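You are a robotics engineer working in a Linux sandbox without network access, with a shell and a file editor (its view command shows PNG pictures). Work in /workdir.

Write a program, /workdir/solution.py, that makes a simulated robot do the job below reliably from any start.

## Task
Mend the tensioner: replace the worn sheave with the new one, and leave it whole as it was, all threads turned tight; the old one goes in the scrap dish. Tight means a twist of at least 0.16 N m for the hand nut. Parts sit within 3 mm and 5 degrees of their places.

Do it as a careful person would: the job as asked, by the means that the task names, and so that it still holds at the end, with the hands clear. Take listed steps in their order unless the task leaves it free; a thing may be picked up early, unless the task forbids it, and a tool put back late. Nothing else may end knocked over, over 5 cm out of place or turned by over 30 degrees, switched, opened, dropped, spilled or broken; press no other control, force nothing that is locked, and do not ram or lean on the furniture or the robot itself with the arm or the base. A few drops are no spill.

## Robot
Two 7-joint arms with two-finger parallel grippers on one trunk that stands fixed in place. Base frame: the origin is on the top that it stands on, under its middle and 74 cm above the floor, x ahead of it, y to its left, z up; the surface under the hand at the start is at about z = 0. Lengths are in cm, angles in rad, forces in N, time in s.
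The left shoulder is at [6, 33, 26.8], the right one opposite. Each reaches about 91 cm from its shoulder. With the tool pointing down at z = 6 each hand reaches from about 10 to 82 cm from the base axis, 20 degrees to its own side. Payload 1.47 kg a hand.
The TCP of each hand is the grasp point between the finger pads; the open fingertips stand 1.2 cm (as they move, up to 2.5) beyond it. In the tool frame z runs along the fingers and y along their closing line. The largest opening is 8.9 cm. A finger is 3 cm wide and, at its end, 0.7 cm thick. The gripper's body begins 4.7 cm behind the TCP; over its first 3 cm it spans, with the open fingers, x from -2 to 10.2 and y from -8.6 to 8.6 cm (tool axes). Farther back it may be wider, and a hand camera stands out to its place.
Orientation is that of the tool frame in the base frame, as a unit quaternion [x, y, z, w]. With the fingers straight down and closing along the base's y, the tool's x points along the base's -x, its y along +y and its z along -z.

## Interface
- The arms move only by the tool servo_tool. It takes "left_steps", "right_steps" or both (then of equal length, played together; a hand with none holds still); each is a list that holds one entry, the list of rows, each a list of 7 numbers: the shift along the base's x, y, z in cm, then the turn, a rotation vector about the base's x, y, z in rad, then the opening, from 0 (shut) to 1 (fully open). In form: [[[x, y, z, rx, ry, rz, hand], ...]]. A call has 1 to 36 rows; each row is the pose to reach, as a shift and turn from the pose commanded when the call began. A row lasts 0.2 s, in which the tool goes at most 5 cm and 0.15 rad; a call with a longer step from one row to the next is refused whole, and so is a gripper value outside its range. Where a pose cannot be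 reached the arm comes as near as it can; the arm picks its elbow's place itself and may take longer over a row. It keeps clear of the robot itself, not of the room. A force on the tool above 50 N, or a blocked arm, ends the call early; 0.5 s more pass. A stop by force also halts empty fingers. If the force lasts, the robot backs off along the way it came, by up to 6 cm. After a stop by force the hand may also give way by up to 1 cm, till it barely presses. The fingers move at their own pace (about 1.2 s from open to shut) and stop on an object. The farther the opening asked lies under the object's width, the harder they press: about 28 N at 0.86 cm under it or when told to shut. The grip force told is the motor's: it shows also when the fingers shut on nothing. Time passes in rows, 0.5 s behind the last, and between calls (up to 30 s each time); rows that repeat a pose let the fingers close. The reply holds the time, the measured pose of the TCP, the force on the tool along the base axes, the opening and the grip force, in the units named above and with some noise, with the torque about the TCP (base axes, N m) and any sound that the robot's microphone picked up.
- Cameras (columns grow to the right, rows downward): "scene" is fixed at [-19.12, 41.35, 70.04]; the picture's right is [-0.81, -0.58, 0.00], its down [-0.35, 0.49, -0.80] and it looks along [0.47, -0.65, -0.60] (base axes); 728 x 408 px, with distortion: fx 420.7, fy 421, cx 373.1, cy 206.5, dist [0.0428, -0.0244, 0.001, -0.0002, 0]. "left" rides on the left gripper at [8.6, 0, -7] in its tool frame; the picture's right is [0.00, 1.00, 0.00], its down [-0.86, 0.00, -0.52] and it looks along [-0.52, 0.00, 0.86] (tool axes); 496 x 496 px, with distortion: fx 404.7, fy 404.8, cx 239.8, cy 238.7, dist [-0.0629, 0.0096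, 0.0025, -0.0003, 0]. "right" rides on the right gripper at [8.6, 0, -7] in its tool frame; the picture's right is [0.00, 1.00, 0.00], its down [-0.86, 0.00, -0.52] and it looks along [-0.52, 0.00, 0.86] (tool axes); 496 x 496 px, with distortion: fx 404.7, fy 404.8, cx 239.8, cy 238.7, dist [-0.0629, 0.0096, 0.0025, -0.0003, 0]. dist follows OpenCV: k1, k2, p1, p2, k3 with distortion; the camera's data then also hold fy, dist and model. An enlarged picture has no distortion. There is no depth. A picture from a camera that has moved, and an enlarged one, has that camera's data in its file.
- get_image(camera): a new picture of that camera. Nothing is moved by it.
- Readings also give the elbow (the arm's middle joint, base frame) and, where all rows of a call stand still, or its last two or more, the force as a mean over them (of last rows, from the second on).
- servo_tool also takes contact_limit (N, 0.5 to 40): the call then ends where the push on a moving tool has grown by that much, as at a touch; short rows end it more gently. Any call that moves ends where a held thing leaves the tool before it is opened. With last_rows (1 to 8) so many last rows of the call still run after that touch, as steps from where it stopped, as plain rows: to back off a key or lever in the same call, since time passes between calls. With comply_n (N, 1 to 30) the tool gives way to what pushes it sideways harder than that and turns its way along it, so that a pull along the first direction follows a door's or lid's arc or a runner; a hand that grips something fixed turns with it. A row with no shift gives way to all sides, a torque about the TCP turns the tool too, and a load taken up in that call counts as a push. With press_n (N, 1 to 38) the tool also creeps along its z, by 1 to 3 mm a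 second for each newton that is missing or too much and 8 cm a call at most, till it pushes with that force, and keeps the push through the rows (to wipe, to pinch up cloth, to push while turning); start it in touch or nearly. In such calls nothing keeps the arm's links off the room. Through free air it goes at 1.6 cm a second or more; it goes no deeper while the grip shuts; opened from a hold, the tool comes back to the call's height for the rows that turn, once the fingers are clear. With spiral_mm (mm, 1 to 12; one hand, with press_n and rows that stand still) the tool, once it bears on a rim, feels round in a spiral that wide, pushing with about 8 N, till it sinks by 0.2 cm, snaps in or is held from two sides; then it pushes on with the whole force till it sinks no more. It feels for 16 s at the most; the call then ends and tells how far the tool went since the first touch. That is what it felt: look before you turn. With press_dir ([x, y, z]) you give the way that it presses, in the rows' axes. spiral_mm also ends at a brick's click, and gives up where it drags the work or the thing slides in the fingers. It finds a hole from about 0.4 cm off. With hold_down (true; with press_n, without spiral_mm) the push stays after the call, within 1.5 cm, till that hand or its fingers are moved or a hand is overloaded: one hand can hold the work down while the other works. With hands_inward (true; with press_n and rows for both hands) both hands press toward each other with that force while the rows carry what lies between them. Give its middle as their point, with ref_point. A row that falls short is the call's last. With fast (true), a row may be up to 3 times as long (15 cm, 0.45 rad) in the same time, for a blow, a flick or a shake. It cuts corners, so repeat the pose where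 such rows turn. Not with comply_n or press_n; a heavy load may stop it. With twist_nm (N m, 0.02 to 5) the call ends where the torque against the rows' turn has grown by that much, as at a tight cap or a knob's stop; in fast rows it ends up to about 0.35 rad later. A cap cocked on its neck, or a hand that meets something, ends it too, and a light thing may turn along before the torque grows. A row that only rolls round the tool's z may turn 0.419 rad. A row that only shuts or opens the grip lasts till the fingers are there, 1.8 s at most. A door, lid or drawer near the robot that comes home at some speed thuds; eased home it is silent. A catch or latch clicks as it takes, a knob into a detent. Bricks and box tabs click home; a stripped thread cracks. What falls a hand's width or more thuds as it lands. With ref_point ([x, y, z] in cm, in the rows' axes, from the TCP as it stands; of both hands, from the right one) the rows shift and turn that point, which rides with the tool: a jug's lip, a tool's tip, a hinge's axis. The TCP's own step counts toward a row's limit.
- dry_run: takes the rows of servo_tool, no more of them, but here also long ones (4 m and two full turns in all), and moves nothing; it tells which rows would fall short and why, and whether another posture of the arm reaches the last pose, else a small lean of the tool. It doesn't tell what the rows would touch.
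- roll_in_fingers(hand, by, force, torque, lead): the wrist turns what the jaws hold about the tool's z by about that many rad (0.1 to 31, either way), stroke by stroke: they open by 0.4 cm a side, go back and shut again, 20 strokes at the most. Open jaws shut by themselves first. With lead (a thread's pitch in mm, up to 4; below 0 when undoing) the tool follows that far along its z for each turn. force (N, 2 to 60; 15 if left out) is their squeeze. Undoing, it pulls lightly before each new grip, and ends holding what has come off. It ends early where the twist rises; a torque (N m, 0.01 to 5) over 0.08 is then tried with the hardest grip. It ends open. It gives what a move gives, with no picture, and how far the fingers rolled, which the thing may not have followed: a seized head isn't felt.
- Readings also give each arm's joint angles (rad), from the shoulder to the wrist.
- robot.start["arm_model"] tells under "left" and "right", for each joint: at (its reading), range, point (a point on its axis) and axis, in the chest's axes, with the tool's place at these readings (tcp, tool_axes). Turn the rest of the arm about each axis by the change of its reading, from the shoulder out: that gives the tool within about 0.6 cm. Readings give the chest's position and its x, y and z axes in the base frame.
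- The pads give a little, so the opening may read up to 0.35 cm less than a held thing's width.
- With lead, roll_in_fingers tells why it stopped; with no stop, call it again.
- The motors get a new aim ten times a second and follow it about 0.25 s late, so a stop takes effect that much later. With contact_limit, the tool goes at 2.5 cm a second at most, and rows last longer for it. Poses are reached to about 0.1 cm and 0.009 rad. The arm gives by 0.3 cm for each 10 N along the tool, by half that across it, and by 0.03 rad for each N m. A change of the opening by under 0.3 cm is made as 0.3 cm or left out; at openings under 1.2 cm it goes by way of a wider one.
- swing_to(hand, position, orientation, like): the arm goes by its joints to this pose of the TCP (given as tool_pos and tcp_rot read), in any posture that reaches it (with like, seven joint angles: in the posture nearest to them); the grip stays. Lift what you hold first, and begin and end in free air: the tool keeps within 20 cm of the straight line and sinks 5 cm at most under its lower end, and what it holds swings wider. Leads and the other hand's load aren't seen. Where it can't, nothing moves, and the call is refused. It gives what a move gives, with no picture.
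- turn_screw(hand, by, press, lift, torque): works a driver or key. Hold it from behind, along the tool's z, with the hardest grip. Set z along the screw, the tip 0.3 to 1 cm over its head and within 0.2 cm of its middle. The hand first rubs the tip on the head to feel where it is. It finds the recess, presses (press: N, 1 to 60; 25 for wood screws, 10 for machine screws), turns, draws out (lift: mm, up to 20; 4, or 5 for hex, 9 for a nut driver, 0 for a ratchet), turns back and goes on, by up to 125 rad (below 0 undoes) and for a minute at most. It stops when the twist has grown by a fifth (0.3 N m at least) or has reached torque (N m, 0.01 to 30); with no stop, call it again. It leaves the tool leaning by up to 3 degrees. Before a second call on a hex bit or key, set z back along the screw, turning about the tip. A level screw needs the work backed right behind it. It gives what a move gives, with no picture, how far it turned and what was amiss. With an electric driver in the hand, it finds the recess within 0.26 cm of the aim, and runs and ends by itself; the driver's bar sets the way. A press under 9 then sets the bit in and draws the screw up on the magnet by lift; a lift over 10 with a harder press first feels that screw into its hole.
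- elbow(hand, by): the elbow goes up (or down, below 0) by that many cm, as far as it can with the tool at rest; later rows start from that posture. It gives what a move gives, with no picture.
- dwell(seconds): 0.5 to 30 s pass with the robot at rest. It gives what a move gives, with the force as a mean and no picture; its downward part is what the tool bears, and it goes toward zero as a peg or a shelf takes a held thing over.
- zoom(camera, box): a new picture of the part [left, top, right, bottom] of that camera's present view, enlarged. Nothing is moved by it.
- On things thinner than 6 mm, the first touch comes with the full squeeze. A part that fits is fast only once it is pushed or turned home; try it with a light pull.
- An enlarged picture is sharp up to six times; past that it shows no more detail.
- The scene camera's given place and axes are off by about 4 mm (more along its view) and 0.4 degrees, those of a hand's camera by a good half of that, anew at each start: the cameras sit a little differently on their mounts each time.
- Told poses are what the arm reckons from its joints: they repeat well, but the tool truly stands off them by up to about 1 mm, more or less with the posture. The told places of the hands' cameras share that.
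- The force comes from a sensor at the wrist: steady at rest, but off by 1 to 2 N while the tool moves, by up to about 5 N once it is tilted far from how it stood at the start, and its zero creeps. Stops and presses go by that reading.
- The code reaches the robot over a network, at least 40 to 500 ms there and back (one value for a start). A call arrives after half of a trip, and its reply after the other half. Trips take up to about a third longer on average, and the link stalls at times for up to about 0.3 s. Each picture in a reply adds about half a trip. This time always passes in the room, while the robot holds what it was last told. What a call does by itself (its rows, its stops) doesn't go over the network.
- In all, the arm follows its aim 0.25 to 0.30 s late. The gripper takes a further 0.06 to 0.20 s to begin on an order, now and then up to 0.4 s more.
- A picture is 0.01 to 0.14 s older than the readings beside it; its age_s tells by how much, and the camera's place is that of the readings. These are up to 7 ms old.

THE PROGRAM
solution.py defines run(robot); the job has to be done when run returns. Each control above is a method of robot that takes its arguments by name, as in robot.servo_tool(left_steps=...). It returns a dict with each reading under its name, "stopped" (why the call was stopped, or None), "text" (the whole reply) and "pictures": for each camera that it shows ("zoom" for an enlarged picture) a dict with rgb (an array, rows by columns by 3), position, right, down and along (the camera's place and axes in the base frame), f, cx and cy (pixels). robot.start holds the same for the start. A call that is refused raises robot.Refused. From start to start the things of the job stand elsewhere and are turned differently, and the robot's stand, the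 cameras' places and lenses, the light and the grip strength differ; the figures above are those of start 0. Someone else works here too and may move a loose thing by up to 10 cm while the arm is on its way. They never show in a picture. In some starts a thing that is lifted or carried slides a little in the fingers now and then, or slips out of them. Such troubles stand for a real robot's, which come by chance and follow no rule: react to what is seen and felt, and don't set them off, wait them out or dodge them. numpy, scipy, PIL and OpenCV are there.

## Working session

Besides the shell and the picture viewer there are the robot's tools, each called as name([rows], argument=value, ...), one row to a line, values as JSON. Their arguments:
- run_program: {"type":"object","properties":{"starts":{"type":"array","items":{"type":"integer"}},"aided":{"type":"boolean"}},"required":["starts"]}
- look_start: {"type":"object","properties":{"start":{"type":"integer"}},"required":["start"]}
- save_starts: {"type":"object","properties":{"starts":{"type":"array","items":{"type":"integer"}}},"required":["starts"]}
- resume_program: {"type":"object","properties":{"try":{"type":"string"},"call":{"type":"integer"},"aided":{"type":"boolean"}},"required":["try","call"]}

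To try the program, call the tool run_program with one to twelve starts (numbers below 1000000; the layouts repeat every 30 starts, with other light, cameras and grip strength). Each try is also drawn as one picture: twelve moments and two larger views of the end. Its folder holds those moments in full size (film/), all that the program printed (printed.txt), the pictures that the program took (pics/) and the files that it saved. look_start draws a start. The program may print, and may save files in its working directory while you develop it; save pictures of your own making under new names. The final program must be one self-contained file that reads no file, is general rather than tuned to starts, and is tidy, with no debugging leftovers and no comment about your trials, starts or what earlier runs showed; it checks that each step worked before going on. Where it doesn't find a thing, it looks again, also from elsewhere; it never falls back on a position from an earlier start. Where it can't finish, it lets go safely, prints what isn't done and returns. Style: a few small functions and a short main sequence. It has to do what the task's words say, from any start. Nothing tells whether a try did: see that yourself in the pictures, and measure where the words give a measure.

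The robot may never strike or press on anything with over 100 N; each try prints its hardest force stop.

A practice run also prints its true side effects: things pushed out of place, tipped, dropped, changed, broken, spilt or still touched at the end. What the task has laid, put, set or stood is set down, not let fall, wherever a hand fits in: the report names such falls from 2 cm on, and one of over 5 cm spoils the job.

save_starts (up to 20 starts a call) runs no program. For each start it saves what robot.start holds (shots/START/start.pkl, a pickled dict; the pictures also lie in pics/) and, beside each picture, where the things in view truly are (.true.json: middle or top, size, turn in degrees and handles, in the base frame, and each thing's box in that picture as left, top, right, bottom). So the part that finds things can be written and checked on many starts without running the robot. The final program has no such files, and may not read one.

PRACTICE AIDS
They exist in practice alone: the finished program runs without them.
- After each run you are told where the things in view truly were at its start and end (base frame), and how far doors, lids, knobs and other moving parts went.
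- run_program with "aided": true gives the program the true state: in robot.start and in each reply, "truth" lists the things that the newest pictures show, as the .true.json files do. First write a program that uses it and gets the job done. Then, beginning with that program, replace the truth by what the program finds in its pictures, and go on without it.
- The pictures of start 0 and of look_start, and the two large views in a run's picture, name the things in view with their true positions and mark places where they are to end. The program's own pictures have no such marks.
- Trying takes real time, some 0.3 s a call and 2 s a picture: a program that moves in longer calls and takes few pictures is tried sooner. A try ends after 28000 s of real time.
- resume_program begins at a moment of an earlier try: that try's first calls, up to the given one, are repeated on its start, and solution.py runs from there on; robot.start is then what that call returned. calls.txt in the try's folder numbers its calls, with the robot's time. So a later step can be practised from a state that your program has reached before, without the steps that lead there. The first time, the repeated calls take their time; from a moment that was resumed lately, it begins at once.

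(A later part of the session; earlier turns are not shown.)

```bash
cd /workdir && cat src/a_head.py src/b_view.py src/c_map.py
```

```text
"""Mend the tensioner: strip it down to the worn sheave, scrap that, and build it up with the new one.

Lengths are in cm and angles in rad, in the base frame. A part's position is the middle of its foot.
"""
from contextlib import suppress
from dataclasses import dataclass, field

import cv2
import numpy as np
from scipy import ndimage
from scipy.optimize import least_squares
from scipy.spatial.transform import Rotation, Slerp

UP = np.array([0.0, 0.0, 1.0])


def wrap(angle):
    return (angle + np.pi) % (2 * np.pi) - np.pi


def heading(angle):
    return np.stack([np.cos(angle), np.sin(angle), 0 * angle], -1)


def bearing(vector):
    return np.arctan2(vector[..., 1], vector[..., 0])


def span(vector):
    """Length of a vector as seen from above."""
    return np.hypot(vector[..., 0], vector[..., 1])


def at_height(point, z):
    return np.array([point[0], point[1], z])


CIRCLE = heading(np.linspace(0, 2 * np.pi, 48, endpoint=False))


# ---------------------------------------------------------------- the parts

# Weights of log red, green and blue that fall from a part to what lies round it.
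LIGHT, DARK = (0.33, 0.33, 0.33), (-0.33, -0.33, -0.33)
YELLOW, OLIVE, BLUE = (-0.4, 1.3, -0.8), (-0.52, 1.3, -0.8), (-0.7, 0.0, 0.7)
# Ranges of hue, of saturation and of brightness beside the table's.
ORANGE, RUST = ((15, 42), (0.45, 1), (0.9, 9)), ((12, 42), (0.4, 1), (0.6, 9))
LEMON, BRASS = ((44, 68), (0.4, 1), (1.1, 9)), ((34, 68), (0.4, 1), (0.6, 9))
RED, NAVY = ((-12, 10), (0.4, 1), (0.7, 9)), ((200, 232), (0.4, 1), (0.7, 9))
BLACK, SHADED_LEMON = ((0, 360), (0, 1), (0, 0.45)), ((32, 68), (0.45, 1), (0.25, 9))


def edges(points, normals, low, high, tint):
    """An upright wall as rows of: x, y, outward normal, lowest and highest z, colour weights."""
    return np.hstack([points, normals, np.tile([low, high, *tint], (len(points), 1))])


def circle(radius, low, high, tint):
    return edges(radius * CIRCLE[:, :2], CIRCLE[:, :2], low, high, tint)


def oblong(length, width, low, high, tint):
    sides = [((x, s * width / 2), (0, s)) for s in (-1, 1) for x in np.linspace(-0.47, 0.47, 20) * length]
    ends = [((s * length / 2, y), (s, 0)) for s in (-1, 1) for y in np.linspace(-0.4, 0.4, 12) * width]
    return edges(*map(np.array, zip(*sides, *ends)), low, high, tint)


@dataclass(eq=False)
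class Kind:
    name: str
    height: float
    radius: float  # of the room that it takes up
    width: float  # between the fingers
    grip: float  # height of the finger tips above its foot
    tilt: float  # lean of the tool that holds it
    colour: tuple
    outline: np.ndarray


LEAN = 0.62  # lets the fingers go down beside the axle with the palm clear of its top
CAP = Kind("cap", 1.6, 0.8, 1.6, 0.25, 0.0, BRASS, circle(0.8, 0.05, 1.42, YELLOW))
CAP_PROFILE = [(0.62, 0.8), (0.8, 0.62), (0.8, -0.8), (0.42, -0.8)]  # radius and height from its middle, hole last
NUT = Kind("nut", 1.4, 1.7, 3.4, 0.3, 0.0, BLACK, circle(1.65, 0.45, 1.4, DARK))
LINK = Kind("link", 0.8, 4.6, 2.8, 0.15, 0.0, NAVY, oblong(8.8, 2.8, 0.0, 0.8, BLUE))
SPACER = Kind("spacer", 0.9, 1.1, 2.2, 0.15, LEAN, BRASS, np.vstack([
    circle(1.1, 0.85, 0.9, OLIVE), circle(0.74, 0.9, 0.9, DARK)]))
BALL_RACE = np.vstack([circle(0.885, 1.8, 1.8, LIGHT), circle(1.21, 1.8, 1.8, DARK)])
SHEAVE = Kind("sheave", 1.8, 4.5, 3.4, 1.05, LEAN, RUST, np.vstack([BALL_RACE, circle(3.62, 0.9, 0.9, DARK)]))
# A sheave that has fallen hub down. It is held by its rim and stood on it, so it takes more room.
UPTURNED = Kind("sheave", 1.8, 7.5, 8.55, 5.3, 1.45, RUST, np.vstack([BALL_RACE, circle(3.62, 1.8, 1.8, DARK)]))

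# The tensioner from its base up, with the height of each part's foot.
STACK = [(SHEAVE, 2.2), (SPACER, 4.0), (SHEAVE, 4.9), (SPACER, 6.7), (SHEAVE, 7.6), (SPACER, 9.4),
         (SHEAVE, 10.3), (LINK, 12.1), (NUT, 13.0), (CAP, 14.5)]
STUD_FOOT, STUD_TOP, POST_TOP = 12.1, 15.4, 13.5  # of the axle's threaded end and of the guard post
POST_GAP = 5.6  # from the axle to the guard post
THREAD, PITCH = 0.75, 0.125  # the nut's way along its thread, in all and in one turn
TORQUE, TIGHT = 0.28, 0.2  # N m: the twist to put on the nut, and the least that it has to go on bearing
DISH_FLOOR = 0.4


@dataclass(eq=False)
class Part:
    kind: Kind
    place: np.ndarray  # where it was last known to be
    seat: np.ndarray = None  # where it belongs
    yaw: float = 0.0
    mounted: bool = False
    worn: bool = False
    lost: bool = False  # whether it has to be looked for
    strayed: bool = False  # whether it came to where it lies by a fall or by someone else's hand
    tried: list = field(default_factory=list)  # the turns at which the hand has gone for it there
    doubted: bool = False  # whether it seemed to have slid in the fingers at the last look


class Stuck(Exception):
    """The job can't go on."""


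class Retry(Exception):
    """This part has to be taken afresh."""


# ---------------------------------------------------------------- seeing

class View:
    """A picture without distortion, its colours scaled so that the table is (1, 1, 1)."""

    def __init__(self, picture, table, mount_error):
        self.axes = np.array([picture[key] for key in ("right", "down", "along")])
        self.eye = np.array(picture["position"]) + mount_error @ self.axes
        self.focal, self.middle = picture["f"], np.array([picture["cx"], picture["cy"]])
        self.rgb = (picture["rgb"] / table).astype(np.float32)
        self.log = np.log(cv2.GaussianBlur(self.rgb, (0, 0), 0.8) + 0.15)
        self.shown = self.rgb.max(2) > 0.3  # the pixels that no finger hides
        self.match, self.excess = 0.0, np.zeros(3)

    def project(self, points):
        local = (points - self.eye) @ self.axes.T
        return local[..., :2] / np.maximum(local[..., 2:], 1e-3) * self.focal + self.middle

    def sample(self, image, points):
        """The image's values where these points show; NaN outside the picture."""
        pixels = self.project(points).astype(np.float32)
        return cv2.remap(image, pixels, None, cv2.INTER_LINEAR, borderValue=(np.nan,) * 3)

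    def trace(self, outline, pose):
        """Points and normals of an outline's silhouette; pose is x, y, z and yaw."""
        turn = Rotation.from_rotvec(pose[3] * UP)
        eye = turn.inv().apply(self.eye - pose[:3])
        faces_eye = ((eye[:2] - outline[:, :2]) * outline[:, 2:4]).sum(1) > 0
        z = np.where(faces_eye, outline[:, 4], outline[:, 5])
        return pose[:3] + turn.apply(np.c_[outline[:, :2], z]), turn.apply(np.c_[outline[:, 2:4], 0 * z])

    def contrast(self, outline, points, normals, gap):
        """How much the part's colour falls across each of these points (rows: the outline's)."""
        normals = gap * normals[:, None]
        fall = self.sample(self.log, points - normals) - self.sample(self.log, points + normals)
        return np.nan_to_num((fall * outline[:, None, 6:]).sum(2))

    def search(self, outline, pose, reach):
        """The pose, shifted by up to reach in x and y, at which the outline stands out most."""
        steps = np.arange(-reach, reach + 0.01, 0.15)
        shifts = np.stack(np.meshgrid(steps, steps, [0.0]), -1).reshape(-1, 3)
        points, normals = self.trace(outline, pose)
        score = np.tanh(self.contrast(outline, points[:, None] + shifts, normals, 0.15) / 0.3).mean(0)
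        return pose + np.r_[shifts[score.argmax()], 0]

    def fit(self, outline, pose, free):
        """Changes the pose's first free numbers till the outline lies on edges. Gives the share that does."""
        pose = np.array(pose, float)

        def misses(values):
            pose[:free] = values
            return ((self.project(self.trace(outline, pose)[0]) - found) * across).sum(1) * seen / scale

        for reach in (0.3, 0.15, 0.08):
            points, normals = self.trace(outline, pose)
            steps = np.linspace(-reach, reach, 31)
            line = points[:, None] + steps[:, None] * normals[:, None]
            fall = self.contrast(outline, line, normals, 0.04)
            weight = np.maximum(fall - 0.8 * fall.max(1, keepdims=True), 0) + 1e-9
            found = self.project(points + normals * (weight @ steps / weight.sum(1))[:, None])
            seen = fall.max(1) > 0.07
            along = self.project(points + 0.01 * np.cross(UP, normals)) - self.project(points)
            across = along[:, ::-1] * [1, -1] / (np.linalg.norm(along, axis=1, keepdims=True) + 1e-9)
            scale = self.focal / np.linalg.norm(pose[:3] - self.eye)
            left = misses(least_squares(misses, pose[:free].copy(), loss="cauchy", f_scale=reach / 4).x)
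        return pose, np.mean(seen & (np.abs(left) < 0.05))

    def measure(self, kind, place, yaw, reach):
        """The pose of such a part near this place and at its height, or None if it isn't there.

        Notes how well it matched, and as the excess how far off, along the line of sight, its size puts it.
        """
        start = self.search(kind.outline, np.r_[place, wrap(yaw) * (kind is LINK)], reach)
        pose, self.match = self.fit(kind.outline, start, 4 if kind is LINK else 3)
        LOG("measure", kind.name, pose, round(self.match, 2), "off", pose[:3] - place, view=self, item=(kind.outline, pose.copy()))
        sight = pose[:3] - self.eye
        self.excess = sight * (pose[2] - place[2]) / sight[2]
        pose[:3] -= self.excess
        return pose if self.match > 0.5 and abs(self.excess[2]) < 1.5 else None

    def round_about(self, image, place, radius):
        """The image's values on a level circle round this place."""
        return self.sample(image, place + radius * CIRCLE[None])[0]

    def hull(self, pixels):
        """The mask of what these pixels enclose."""
        corners = cv2.convexHull(np.int32(16 * pixels.reshape(-1, 2).clip(-9999, 9999)))
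        return cv2.fillConvexPoly(np.zeros(self.shown.shape, np.uint8), corners, 1, shift=4) > 0


CELL = 0.5
GRID = np.stack(np.meshgrid(np.arange(-15, 110, CELL), np.arange(-90, 90, CELL), [0.0], indexing="ij"), -1)[:, :, 0]
PLACES = GRID[::3, ::3].reshape(-1, 3)
TRUNK = [(np.zeros(3), 6.5, 13.0), (np.array([2.0, 0, 0]), 2.5, 99.0)]  # middle, radius and top of its foot and pole


def tinted(colour):
    def test(view):
        low, high = np.transpose(colour)
        hsv = cv2.cvtColor(view.rgb, cv2.COLOR_RGB2HSV)
        hsv[..., 0] = (hsv[..., 0] - low[0]) % 360 + low[0]
        return ((hsv >= low) & (hsv <= high)).all(2)
    return test


def largest(mask):
    labels, _ = ndimage.label(mask)
    return labels == 1 + np.bincount(labels.ravel(), minlength=2)[1:].argmax()


def bare(view):
    """The pixels that show the bare table: its widest smooth, grey stretch."""
    log = np.log(cv2.GaussianBlur(view.rgb, (0, 0), 1.5) + 0.02)
    grey = log.mean(2)
    plain = (np.ptp(log, axis=2) < 0.16) & (grey > -0.7) & (grey < 0.3) & (np.hypot(*np.gradient(grey)) < 0.02)
    return largest(ndimage.binary_opening(plain, iterations=4))


def share(views, test, z):
    """For each cell of the grid at this height, the share of the pictures in which it passes the test."""
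    passed, shown = 0.0, 0.5
    for view in views:
        masks = np.dstack([test(view) & view.shown, view.shown]).astype(np.float32)
        cells = np.nan_to_num(view.sample(masks, GRID + z * UP))
        passed, shown = passed + cells[..., 0], shown + cells[..., 1]
    return passed / shown


def ring(cells, inner, outer):
    """The mean of a map over a ring round each cell."""
    n = int(outer / CELL)
    radius = np.hypot(*np.mgrid[-n:n + 1, -n:n + 1]) * CELL
    kernel = ((radius >= inner) & (radius <= outer)).astype(np.float32)
    return cv2.filter2D(cells.astype(np.float32), -1, kernel / kernel.sum(), borderType=cv2.BORDER_CONSTANT)


def peak(score, least):
    return GRID.reshape(-1, 3)[score.argmax()].copy() if score.max() > least else None


def read(cells, points):
    index = np.moveaxis((points - GRID[0, 0])[..., :2] / CELL, -1, 0)
    return ndimage.map_coordinates(cells, index, order=1)


def find_dish(views):
    return peak(ring(share(views, tinted(RED), 1.5), 0, 7.5), 0.45)


def lie_of_cap(view, place):
    """The cap's place near this one, and the way of its closed end that best explains its outline and its hole."""
    patch = ndimage.binary_fill_holes(largest(tinted(SHADED_LEMON)(view) & view.hull(view.project(place + 3 * CIRCLE))))
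    if patch.sum() < 3000:
        return place, UP
    seen = patch * np.minimum(view.rgb[..., 1] / np.percentile(view.rgb[patch, 1], 25), 1)
    centre = np.argwhere(patch).mean(0)[::-1]
    sight = np.r_[(centre - view.middle) / view.focal, 1] @ view.axes
    middle = view.eye + sight * (place[2] + 0.8 - view.eye[2]) / sight[2]

    def misfit(way):
        rim = Rotation.align_vectors(way, UP)[0].apply(CIRCLE)
        rims = view.project(middle + [radius * rim + z * way for radius, z in CAP_PROFILE])
        body = np.argwhere(view.hull(rims))
        rims = centre + (rims - body.mean(0)[::-1]) * np.sqrt(patch.sum() / len(body))
        hole = view.hull(rims[-1]) & ((middle - view.eye) @ way > 0.8)
        return ((view.hull(rims) - 0.4 * hole - seen) ** 2).sum()

    return at_height(middle, place[2]), min([UP, -UP, *CIRCLE[::2]], key=misfit)


def collar_up(view, place):
    """Whether a nut lies upside down: its dark bore then opens higher than in the flat top of an upright one."""
    low, high = (np.nanmean(view.round_about(view.log, place + z * UP, 0.35)) for z in (1.4, 1.8))
    LOG("collar", high - low)
    return high < low


class Bench:
    """Where the things stand and where the table is free."""

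    def __init__(self, views):
        table = share(views, bare, 0.0)
        lit = ring(share(views, tinted(LEMON), 15.5), 0, 0.6) * ring(share(views, tinted(ORANGE), 11.2), 2.5, 4.2)
        self.axle, self.dish = peak(lit, 0.2), find_dish(views)
        self.spare = peak(ring(share(views, tinted(ORANGE), 0.9), 1.7, 4.2) * ring(table, 5.5, 7.5), 0.3)
        sought = {"tensioner": self.axle, "scrap dish": self.dish, "new sheave": self.spare}
        self.missing = [name for name, place in sought.items() if place is None]
        if self.missing:
            return
        link = share(views, tinted(NAVY), 12.6) * (span(GRID - self.axle) < 8)
        self.post = bearing(((GRID - self.axle) * link[..., None]).sum((0, 1)))
        free = largest(ndimage.binary_closing(table > 0.25, iterations=2) | (span(GRID - self.spare) < 6))
        self.room = ndimage.distance_transform_edt(free) * CELL
        plate = self.axle + 2 * heading(self.post)
        known = (span(GRID - plate) < 12) | (span(GRID - self.dish) < 11.5) | (span(GRID) < 11)
        tall = ndimage.binary_opening(~(free | known), iterations=2, border_value=1)
        self.to_tall = ndimage.distance_transform_edt(~tall) * CELL
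        self.loose = set()  # the parts that lie on the table
        self.shunned = []  # places where a part couldn't be laid
        self.hubs = []  # where the sheaves were seen on the axle
        self.top = 16.1  # of what is on the axle
        self.sound_red = 1.45  # how bright a sound sheave is in red, beside the table

    def room_at(self, places):
        """How far the table is free round these places."""
        return np.min([read(self.room, places), span(places - self.dish) - 9]
                      + [span(places - place) - 4 for place in self.shunned]
                      + [span(places - part.place) - part.kind.radius for part in self.loose], 0)

    def clearance(self, points, widths, margin, other_arm, targets):
        """How far level discs of these widths are from the things, but for the thing that each row's target is in.

        Whatever wasn't seen to be bare table or a known thing counts as tall, and away from the
        tensioner as wider by the margin, since it may get shifted.
        """
        way = heading(self.post)
        things = [(self.axle + 2 * way, 9.0, 2.2), (self.axle, 4.5, self.top), (self.axle, 1.0, STUD_TOP),
                  (self.axle + POST_GAP * way, 0.5, POST_TOP), (self.dish, 9.0, 3.0), *TRUNK]
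        things += [(part.place, part.kind.radius, part.place[2] + part.kind.height) for part in self.loose]
        gaps = [(span(points - middle) - radius + 99 * (span(targets - middle) < min(radius, 6))[:, None], top)
                for middle, radius, top in things]
        gaps += [(read(self.to_tall, points) - np.clip(span(points - self.axle) - 12, 0, margin), 28.0),
                 (np.min([span(points - middle) for middle in other_arm], 0) - 12.5, 99.0)]
        beside, above = np.array([(gap - widths, points[..., 2] - top) for gap, top in gaps]).swapaxes(0, 1)
        return np.where(np.minimum(beside, above) > 0, np.hypot(beside, above), np.maximum(beside, above)).min(0)

    def patches(self, views, part):
        """Maps of the part's colour, each with its height and a weight: on the stack, then on the table."""
        tint, middle = tinted(part.kind.colour), part.kind.height / 2
        if part.kind is not SHEAVE:
            for z in np.arange(self.top, min(self.top, STUD_FOOT) - 1.3, -0.9):
                yield share(views, tint, z + middle), z, 0.6 * (span(GRID - self.axle) < 5.5)
        column = np.vstack([at_height(self.axle, z) + 4.8 * CIRCLE for z in (2.2, self.top + 1)])
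        for view in views:
            view.shown &= ~view.hull(view.project(column))
        known = [(self.dish, 9), (self.axle, 10)] + [(other.place, other.kind.radius + 1) for other in self.loose]
        ground = np.max([share(views, bare, 0.0)] + [span(GRID - place) < radius for place, radius in known], 0)
        yield share(views, tint, middle + 0.3), 0.0, ring(ground, part.kind.radius + 1, part.kind.radius + 2.5)

    def find(self, views, part):
        """Notes where a lost part shows: a patch of its colour and size that is no other part, nor a dark hub."""
        radius, best = part.kind.radius, 0.17
        others = [span(GRID - other.place) > (other.kind.radius + 0.5 if other.kind.colour == part.kind.colour else 2.2)
                  for other in self.loose if other is not part and not other.lost]
        for cells, z, weight in self.patches(views, part):
            cells = cells * np.all(others, 0)
            score = (ring(cells, 0, radius) - ring(cells, radius + 0.8, radius + 1.8)) * weight
            LOG("find", part.kind.name, z, peak(score, 0), score.max())
            if score.max() > best:
                place, best = peak(score, 0), score.max()
                offsets = (GRID - place) @ [1, 1j, 0]
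                part.yaw = np.angle((cells * (np.abs(offsets) < radius + 1) * offsets ** 2).sum()) / 2
                part.place, part.lost, part.strayed = at_height(place, z), False, True
```

```bash
cd /workdir && cat src/d_hand.py src/z_dev.py; cat x10.py; cat runs/047_start163/printed.txt; ls runs/047_start163; tail -60 runs/047_start163/calls.txt | cut -c1-220
```

```text
# ---------------------------------------------------------------- moving

WHOLE, NEAR = [0, 0, 496, 496], [100, 160, 380, 440]  # boxes of a hand's picture
FULL_OPENING, FINGER_TIP, TOOL_LENGTH = 8.9, 2.52, 27.5
UPPER_ARM_LENGTH, FOREARM_LENGTH = 29.8, 35.1
HIGH, LOW = 18.5, 3.3  # the least heights for an empty hand on its way, and for a carried part's foot
FREE_AIR = 35.0  # a height that is above all things
TURNS = np.linspace(-2.2, 2.2, 23)
SIDEWAYS = np.array([-1.4, 1.4])  # the turns at which the wrist lets the tool lean far over
# Balls (x, y, z, radius) in the tool's frame that cover the fingers, the palm, the camera and the body.
BALLS = np.array([(x, side * y, z, radius) for side in (-1, 1) for x, y, z, radius in (
    (0, 2.5, 1.5, 1.0), (0, 4, -2.5, 2.2), (0, 3.5, -7, 3.5), (8, 2.5, -8, 2.5), (0, 5, -25, 5.5))]
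    + [(0, 0, -12, 5.5), (0, 0, -18, 5.5), (0, 0, -25, 6)])
FOREARM = np.array([(0, 6), (12, 7), (24, 7)])  # the same for the forearm: distance from the wrist, radius


def attitude(azimuth, tilt):
    """The tool pointing down, its top leant by tilt toward the azimuth, its camera on the far side."""
    return Rotation.from_euler("ZY", np.stack(np.broadcast_arrays(azimuth, tilt + np.pi), -1))


def pinch(tilt):
    """The point in the tool's frame that is on a held part's axis, level with the fingers' lowest edge."""
    side, inset = np.copysign(1, tilt), np.interp(np.abs(tilt), [0, LEAN], [1.5, 0.18])
    return np.stack([side * (inset * np.cos(tilt) - 1.5), 0 * side, FINGER_TIP + side * inset * np.sin(tilt)], -1)


class Hand:
    """One arm. Its point is the pinch point; its turn is its azimuth counted from the way to its shoulder."""

    def __init__(self, robot, side):
        self.robot, self.side, self.reply, self.other = robot, side, robot.start, None
        self.sign = 1 if side == "left" else -1
        self.shoulder = np.array([6.0, 33.0 * self.sign, 26.8])
        self.opening, self.tilt, self.usual_turn = FULL_OPENING, 0.0, 0.4 * self.sign
        self.table_colour, self.mount_error = None, np.zeros(3)
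        self.load, self.grip = None, 0.0  # the part that it holds, and how far its point is above that part's foot
        self.home, self.resting, self.sounds = None, False, ""
        self.twist, self.leeway = 0.0, 0.5  # the middle and half the width of the upper arm's allowed twist

    def reading(self, name):
        return np.array(self.reply[f"{self.side}_{name}"])

    rotation = property(lambda self: Rotation.from_quat(self.reading("tcp_rot")))
    point = property(lambda self: self.reading("tool_pos") + self.rotation.apply(pinch(self.tilt)))
    foot = property(lambda self: self.point - self.grip * UP)
    azimuth = property(lambda self: bearing(self.rotation.apply([0, 1, 0])) - np.pi / 2)
    joints = property(lambda self: self.reading("joint angles"))
    width = property(lambda self: float(self.reading("gripper_width")))
    force = property(lambda self: self.reading("contact_force"))
    torque = property(lambda self: self.reading("wrist_torque")[2])
    empty = property(lambda self: self.width < self.opening + 0.4)

    def inward(self, points):
        return bearing(self.shoulder - points)

    def turn(self):
        wrist = self.sign * self.joints[6] if self.tilt == 0 else 0.0
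        return wrist + wrap(self.azimuth - self.inward(self.point) - wrist)

    def rows(self, rows, **options):
        """Plays rows of shift and turn. Gives the reason if they were cut short."""
        steps = [[*map(float, row), self.opening / FULL_OPENING] for row in rows]
        self.reply = self.robot.servo_tool(**{f"{self.side}_steps": [steps]}, **options)
        self.resting, self.sounds = False, self.sounds + str(self.reply.get("heard", ""))
        if self.load and self.empty:
            raise Retry(f"the {self.load.kind.name} slipped out of the fingers")
        return self.reply["stopped"]

    def follow(self, places, rotations, step, **options):
        """Takes the TCP through these poses, in rows of at most step cm."""
        places = np.vstack([self.reading("tool_pos"), places])
        rotations = Rotation.from_quat(np.vstack([self.reading("tcp_rot"), rotations.as_quat()]))
        counts = np.maximum(np.linalg.norm(np.diff(places, axis=0), axis=1) / step,
                            (rotations[1:] * rotations[:-1].inv()).magnitude() / 0.13).astype(int) + 1
        knots = np.arange(len(places))
        times = np.concatenate([knot + np.arange(1, count + 1) / count for knot, count in zip(knots, counts)])
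        for first in range(0, len(times), 36):
            some = times[first:first + 36]
            aims = np.transpose([np.interp(some, knots, each) for each in places.T])
            turns = (Slerp(knots, rotations)(some) * self.rotation.inv()).as_rotvec()
            if self.rows(np.hstack([aims - self.reading("tool_pos"), turns]), **options):
                break
            if np.linalg.norm(aims[-1] - self.reading("tool_pos")) > 1.5 or "out of reach" in self.reply["text"]:
                return "out of reach"
        return self.reply["stopped"]

    def go(self, point, rotation=None, step=3.0, **options):
        """Takes the pinch point straight there."""
        rotation = self.rotation if rotation is None else rotation
        return self.follow(point - rotation.apply(pinch(self.tilt)), rotation, step, **options)

    def rise(self, by, step, **options):
        return self.go(self.point + by * UP, step=step, **options)

    def roll(self, angle, pitch=0.0, **options):
        """Turns the upright tool about its own axis, rising by the pitch with each turn."""
        done = np.linspace(0, angle, int(abs(angle) / 0.4) + 2)[1:, None]
        return self.rows(done * [0, 0, pitch / (2 * np.pi), 0, 0, 1], **options)

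    def work_off_nut(self):
        """Undoes the nut by the robot's own strokes and trial pulls. Gives whether it has come off and is held."""
        self.reply = self.robot.roll_in_fingers(hand=self.side, by=-4 * np.pi, force=30, lead=-10 * PITCH)
        self.opening = NUT.width - 1.2 if self.holds(NUT) else self.width
        return self.holds(NUT)

    def set_opening(self, opening):
        self.opening = float(np.clip(opening, 0, FULL_OPENING))
        self.rows([np.zeros(6)])

    def holds(self, kind):
        return abs(self.width - kind.width) < 0.4

    def arc(self, point, turn, tilt):
        """Points, turns and tilts of a way from here to this pose on which the wrist goes round the shoulder."""
        ends, tilts = np.array([self.point, point]) - self.shoulder, np.array([self.tilt, tilt])
        outwards = bearing(ends) + [self.turn(), turn]
        wrists = ends - TOOL_LENGTH * np.sin(tilts)[:, None] * heading(outwards)
        first, last = np.transpose([span(wrists), bearing(wrists), ends[:, 2], outwards, tilts])
        count = int(np.max(np.abs(last - first) * [0.4, 22, 0, 8, 8])) + 2
        reach, angle, z, outwards, tilts = np.linspace(first, last, count).T
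        wrists = reach[:, None] * heading(angle) + z[:, None] * UP
        points = wrists + TOOL_LENGTH * np.sin(tilts)[:, None] * heading(outwards)
        return self.shoulder + points, outwards - bearing(points), tilts

    def clear_arc(self, bench, point, turn, tilt):
        """The arc to this pose with each point at the lowest height that is clear, so that a load can't fall far."""
        points, turns, tilts = self.arc(point, turn, tilt)
        if read(bench.to_tall, points).min() < 1:  # past the table that was seen there may be a wall
            from_ends = np.minimum(span(points - points[0]), span(points - points[-1]))
            points += np.clip(span(points - self.shoulder) - 45, 0, from_ends)[:, None] * heading(self.inward(points))
        points[:, 2] = self.grip + LOW if self.load else np.maximum(points[:, 2], HIGH)
        lifts = np.arange(0, 29, 1.5)[:, None]
        ease = self.ease(bench, (points + lifts[..., None] * UP).reshape(-1, 3),
                         np.tile(turns, len(lifts)), np.tile(tilts, len(lifts)), passing=True)
        merit = np.minimum(ease, 1).reshape(len(lifts), -1) - 0.02 * lifts
        points[:, 2] += ndimage.maximum_filter1d(lifts[merit.argmax(0), 0], 3)
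        return points, turns, tilts

    def sweep(self, points, turns, tilts):
        """Takes the pinch point through these poses, in pieces between which the arm's posture is put right."""
        rotations, self.tilt = attitude(self.inward(points) + turns, tilts), round(float(tilts[-1]), 6)
        places = points - rotations.apply(pinch(tilts))
        for piece in np.array_split(np.arange(len(points)), 1 + int(len(points) / 12 + np.ptp(turns) / 0.7)):
            stopped = self.follow(places[piece], rotations[piece], 3.2)
            if stopped:
                return stopped
            self.straighten()

    def swing(self, point, turn):
        return self.sweep(*self.arc(point, turn, 0.0))

    def posture(self, flange, along):
        """For the tool at these flanges: points of the forearm, and how far the arm is inside its range."""
        inward = heading(self.inward(flange))
        back = inward - along * (inward * along).sum(1, keepdims=True)
        wrist = flange + 7.6 * back / np.linalg.norm(back, axis=1, keepdims=True)
        reach, rise = span(wrist - self.shoulder), wrist[:, 2] - self.shoulder[2]
        stretch = np.hypot(reach, rise)
        at_wrist = (stretch ** 2 + FOREARM_LENGTH ** 2 - UPPER_ARM_LENGTH ** 2) / (2 * FOREARM_LENGTH * stretch)
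        slope = np.arccos(np.minimum(at_wrist, 1)) - np.arctan2(rise, reach)
        forearm = np.cos(slope)[:, None] * inward + np.sin(slope)[:, None] * UP
        bend = np.arctan2(-along[:, 2], -(along * inward).sum(1)) - slope - 0.22 + np.abs(np.cross(along, inward)[:, 2])
        spare = 63.5 - np.hypot(reach, np.maximum(rise, 20))
        slack = np.min([spare + 1, 10 * spare, (stretch - 18) / 4, 5 * bend], 0)
        return wrist[:, None] + FOREARM[:, :1] * forearm[:, None], slack

    def ease(self, bench, points, turns, tilts, passing=False, spread=0.0):
        """By how many cm each pose is clear of the things and inside the arm's range, to work or to pass there.

        The spread is how much farther out than usual each finger stands.
        """
        axes = attitude(self.inward(points) + turns, tilts).as_matrix()
        balls = BALLS[:, :3] + np.sign(BALLS[:, :3]) * [0, spread, 0]
        balls = points[:, None] + (balls - pinch(tilts).reshape(-1, 1, 3)) @ axes.swapaxes(1, 2)
        forearm, slack = self.posture(balls[:, -1], axes[:, :, 2])
        balls = np.concatenate([balls, forearm, (points - self.grip * UP)[:, None]], 1)
        widths = np.r_[np.zeros(len(BALLS) + len(FOREARM)), self.load.kind.radius if passing and self.load else -99]
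        other_arm = np.linspace(self.other.shoulder + [2, 0, 0], self.other.home, 3)
        clear = bench.clearance(balls, widths, 10 * (passing and not self.load), other_arm, points + 999 * passing)
        return np.min([(clear - np.r_[BALLS[:, 3], FOREARM[:, 1], 0]).min(1), forearm[:, 0, 2] - 7, slack], 0)

    def best_turns(self, bench, points, tilt, turns=TURNS):
        """For each point the best of these turns, its ease, and a merit that also counts how usual it is."""
        ease = np.array([self.ease(bench, points, turn, tilt) for turn in turns])
        merit = np.minimum(ease, 3) - 0.6 * np.abs(turns - self.usual_turn)[:, None]
        return turns[merit.argmax(0)], ease[merit.argmax(0), np.arange(len(points))], merit.max(0)

    def best_turn(self, bench, kind, place, turns=TURNS):
        """The turn at which to hold such a part at this place, and its ease."""
        return [values[0] for values in self.best_turns(bench, place[None] + kind.grip * UP, kind.tilt, turns)[:2]]

    def take_posture(self, like):
        """Swings the arm to the posture nearest to these joint angles that leaves the tool where it is."""
        with suppress(self.robot.Refused):
            self.reply = self.robot.swing_to(hand=self.side, position=self.reading("tool_pos").tolist(),
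                                             orientation=self.reading("tcp_rot").tolist(), like=np.array(like).tolist())

    def straighten(self):
        """The arm twists as the tool moves. This undoes that: by small steps, or in free air if it has flipped over."""
        for _ in range(4):
            excess = self.joints[2] - self.twist
            if abs(excess) > self.leeway and abs(self.joints[2]) < 1.5:
                self.take_posture(self.joints + np.clip(excess, -0.5, 0.5) * np.array([1, 0, -1, 0, 0, 0, 0]))
        if abs(self.joints[2]) >= 1.5 or abs(self.joints[4]) > 2.2:
            here = self.point
            LOG("flipped", here, self.joints)
            self.rise(max(FREE_AIR - here[2], 0), 3.0)
            self.take_posture([-self.sign * bearing(here - self.shoulder), 0, 0, 2, 0, 1.3, self.sign * self.turn()])
            self.go(here)

    def travel(self, bench, point, turn, tilt, **options):
        """Goes up, across by a clear arc, and down to the point; the options are for the way down."""
        if span(point - self.point) > 3 or abs(turn - self.turn()) > 0.3 or tilt != self.tilt:
            way = self.clear_arc(bench, point, turn, tilt)
            LOG("travel", self.side, point, turn, tilt, way[0][:, 2].round().astype(int), self.reading("joint angles"))
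            if self.sweep(*way):
                raise Retry(f"the {self.side} arm was stopped on its way")
        stopped = self.go(point, attitude(self.inward(point) + turn, tilt), 0.5 if options else 2.0, **options)
        if stopped or np.linalg.norm(self.point - point) > 1:
            raise Retry(f"the {self.side} hand fell short")

    def picture(self, box):
        return self.robot.zoom(camera=self.side, box=box)["pictures"]["zoom"]

    def look(self, box=NEAR):
        return View(self.picture(box), self.table_colour, self.mount_error)


# ======== development only
import pickle, os, time, traceback, json
from PIL import Image
np.set_printoptions(precision=2, suppress=True, linewidth=220)
_DEV = {'n': 0, 'ims': [], 'f': None, 'clock': 0, 't0': time.time()}
def LOG(*a, view=None, item=None):
    a = [round(float(x), 2) if isinstance(x, (float, np.floating)) else (x[:70] if isinstance(x, str) else x) for x in a]
    print(f"[{_DEV['n']} {_DEV['clock']:.0f}s {time.time()-_DEV['t0']:.0f}r]", *a, file=_DEV['f'], flush=True)
    if view is not None:
        im = (view.rgb * 110).clip(0, 255).astype(np.uint8); size = 260
        q = view.project(view.trace(*item)[0]); c = (q.min(0) + q.max(0)) / 2; h = max(np.ptp(q, axis=0).max() * .7, 20)
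        k = size / (2 * h); M = np.array([[k, 0, size / 2 - k * c[0]], [0, k, size / 2 - k * c[1]]])
        im = cv2.warpAffine(im, M, (size, size), flags=cv2.INTER_CUBIC)
        for x in q:
            x = M @ np.r_[x, 1]
            if np.abs(x).max() < 1e4: cv2.circle(im, (int(x[0] * 16), int(x[1] * 16)), 14, (0, 255, 0), -1, cv2.LINE_AA, 4)
        cv2.putText(im, f"{_DEV['n']} {a[1]} {a[3]}", (3, 14), 0, .45, (255, 255, 255), 1)
        _DEV['ims'].append(im)
class _Tape:
    """records replies; replays those of an earlier try up to a call"""
    def __init__(s, robot, tape=None):
        s.robot, s.Refused, s.old, s.tape = robot, robot.Refused, tape or [], []
        s.start = s.old[0] if s.old else robot.start
        s.tape.append(s.pack(s.start))
    def pack(s, r):
        r = dict(r); r['pictures'] = {k: {**p, 'rgb': p['rgb'] if p['rgb'].ndim == 1 else cv2.imencode('.png', p['rgb'])[1].ravel()} for k, p in r.get('pictures', {}).items()}
        return r
    def __getattr__(s, name):
        def call(**k):
            _DEV['n'] += 1
            if _DEV['n'] < len(s.old):
                r = dict(s.old[_DEV['n']]); assert r['_name'] == name, (name, r['_name'], _DEV['n'])
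                r['pictures'] = {a: {**p, 'rgb': cv2.imdecode(p['rgb'], 1)} for a, p in r['pictures'].items()}
            else:
                r = getattr(s.robot, name)(**k); r['_name'] = name; r['_args'] = k
            s.tape.append(s.pack(r)); _DEV['clock'] = r.get('clock', _DEV['clock'])
            odd = [l for l in r['text'].split('\n') if not l.startswith(('left_', 'right_', 'chest', 'clock')) and 'allow a turn' not in l and 'as much as was asked' not in l]
            if odd and name != 'zoom': print(f"[{_DEV['n']}]   >>", ' | '.join(odd)[:260], file=_DEV['f'], flush=True)
            return r
        return call
_run = run
def run(robot):
    _DEV['f'] = open('log.txt', 'w')
    old = None
    if REPLAY: old = pickle.load(open(f'/workdir/{REPLAY[0]}/tape.pkl', 'rb'))[:REPLAY[1] + 1]
    t = _Tape(robot, old)
    try: _run(t)
    except Exception: traceback.print_exc(file=_DEV['f']); print('CRASH', traceback.format_exc()[-300:])
    _DEV['f'].flush()
    pickle.dump(t.tape, open('tape.pkl', 'wb'))
    ims = _DEV['ims']
    if ims:
        while len(ims) % 7: ims.append(ims[0] * 0)
        Image.fromarray(np.vstack([np.hstack(ims[i:i + 7]) for i in range(0, len(ims), 7)])).save('fits.png')

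# ---- fault injection: opens the fingers near the axle
_INJ = {'d': None, 'bench': None}
_rows = Hand.rows
def _truth(hand, name):
    out = {}
    for cam, box in (('scene', [0, 0, 728, 408]), (hand.side, WHOLE)):
        t = hand.robot.zoom(camera=cam, box=box).get('truth') or []
        for x in (t['things'] if isinstance(t, dict) else t):
            if name in x['name'] and 'centre' in x: out[x['name'] + str(x['centre'])] = x
    for t in out.values():
        if span(np.array(t['centre']) - _INJ['bench'].axle) > 0.6 or t['centre'][2] > 10:
            print('   TRUTH', t['name'], t['centre'], 'tilt', t['tilt'], 'yaw', t['yaw'], 'dist', round(float(span(np.array(t['centre']) - _INJ['bench'].axle)), 1), file=_DEV['f'], flush=True)
def rows(self, rows, **options):
    if self.load and _INJ['d'] and not options and len(rows) > 2:
        d = span(self.point + np.vstack([np.zeros(3), np.array(rows)[:, :3]]) - _INJ['bench'].axle) - _INJ['d']
        cross = np.flatnonzero(d[1:] * d[:-1] <= 0)
        if len(cross):
            k = cross[0]; D = _INJ['d']; _INJ['d'] = None
            steps = [[*map(float, row), (self.opening if i < k - 1 else self.load.kind.width + 0.6) / FULL_OPENING] for i, row in enumerate(rows[:k + 4])]
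            self.reply = self.robot.servo_tool(**{f"{self.side}_steps": [steps]})
            LOG('INJECT', self.load.kind.name, 'at', D, 'inward' if d[0] > 0 else 'outward', 'z', self.foot[2], 'top', _INJ['bench'].top)
            self.robot.dwell(seconds=3)
            _truth(self, self.load.kind.name)
            return _rows(self, [np.zeros(6)])
    return _rows(self, rows, **options)
Hand.rows = rows
def _run(robot):
    rng = np.random.default_rng(int(abs(sum(robot.start['left_tool_pos'])) * 1000))
    hands = [Hand(robot, "left"), Hand(robot, "right")]
    hands[0].other, hands[1].other = hands[::-1]
    bench = _INJ['bench'] = survey(hands)
    spare = Part(SHEAVE, bench.spare)
    bench.loose.add(spare)
    for hand in hands:
        hand.home = choose_home(hand, bench)
    hand = choose_worker(hands, bench)
    retire(hand.other, bench)
    calibrate(hand, bench)
    PLAN = [0, 7] if hand.side == 'left' and bench.axle[0] < 45 else [0, 0, 0, 5, 1, 5]
    for (kind, z), n in zip(reversed(STACK), PLAN):
        seat = at_height(bench.axle, z) + (kind is LINK) * POST_GAP / 2 * heading(bench.post)
        part = Part(kind, seat, seat, mounted=True)
        try:
            for i in range(max(n, 1)):
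                if _DEV['clock'] > 1250: return
                _INJ['d'] = rng.uniform(1.5, 12) if n else None
                carry(hand, bench, part, put_on if i % 2 else put_aside)
                LOG('DONE', kind.name)
        except Stuck as e:
            LOG('STUCK', str(e))
            for h in hands: h.load = None
            _truth(hand, kind.name)
            if part.mounted: return
Trying again: the link slipped out of the fingers.
Trying again: the link slipped out of the fingers.
Trying again: the fingers missed the link.
Trying again: the fingers missed the link.
Trying again: the fingers missed the link.
Trying again: the fingers missed the link.
Trying again: the fingers missed the link.
Trying again: the fingers missed the link.
Trying again: the fingers missed the link.
Trying again: the fingers missed the link.
Trying again: the fingers missed the link.
Trying again: the fingers missed the link.
Trying again: the fingers missed the link.
Trying again: the fingers missed the link.
Not done, the tensioner isn't mended: the link can't be brought to its place.
Still to go on the axle: cap, link, nut, sheave.
calls.txt
film
film.png
pics
printed.txt
solution.py
858 1252.7 s servo_tool
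859 1253.9 s servo_tool
860 1255.2 s servo_tool
861 1256.4 s servo_tool
862 1257.2 s servo_tool
863 1258.9 s servo_tool
864 1260.3 s servo_tool
865 1261.7 s servo_tool
866 1263.2 s servo_tool
867 1264.7 s servo_tool
868 1266.3 s servo_tool
869 1267.6 s servo_tool
870 1267.7 s zoom
871 1269.3 s servo_tool
872 1270.7 s servo_tool
873 1270.9 s zoom
874 1272.4 s servo_tool
875 1273.8 s servo_tool
876 1273.9 s zoom
877 1275.4 s servo_tool
878 1276.9 s servo_tool
879 1277.0 s zoom
880 1278.5 s servo_tool
881 1279.9 s servo_tool
882 1280.0 s zoom
883 1281.5 s servo_tool
884 1283.0 s servo_tool
885 1283.1 s zoom
886 1284.6 s servo_tool
887 1286.0 s servo_tool
888 1286.1 s zoom
889 1287.6 s servo_tool
890 1289.1 s servo_tool
891 1289.2 s zoom
892 1290.7 s servo_tool
893 1292.1 s servo_tool
894 1293.6 s servo_tool
895 1295.0 s servo_tool
896 1296.4 s servo_tool
897 1297.7 s servo_tool
898 1300.9 s servo_tool
899 1302.5 s servo_tool
900 1303.8 s servo_tool
901 1305.0 s servo_tool
902 1306.4 s servo_tool
903 1313.7 s servo_tool
904 1317.5 s servo_tool
905 1317.6 s zoom
906 1318.6 s servo_tool
907 1321.7 s servo_tool
908 1322.5 s servo_tool
909 1324.0 s servo_tool
910 1325.4 s servo_tool
911 1326.8 s servo_tool
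912 1330.3 s servo_tool
913 1331.9 s servo_tool
914 1333.7 s servo_tool
915 1335.4 s servo_tool
916 1337.0 s servo_tool
917 1337.8 s servo_tool
```

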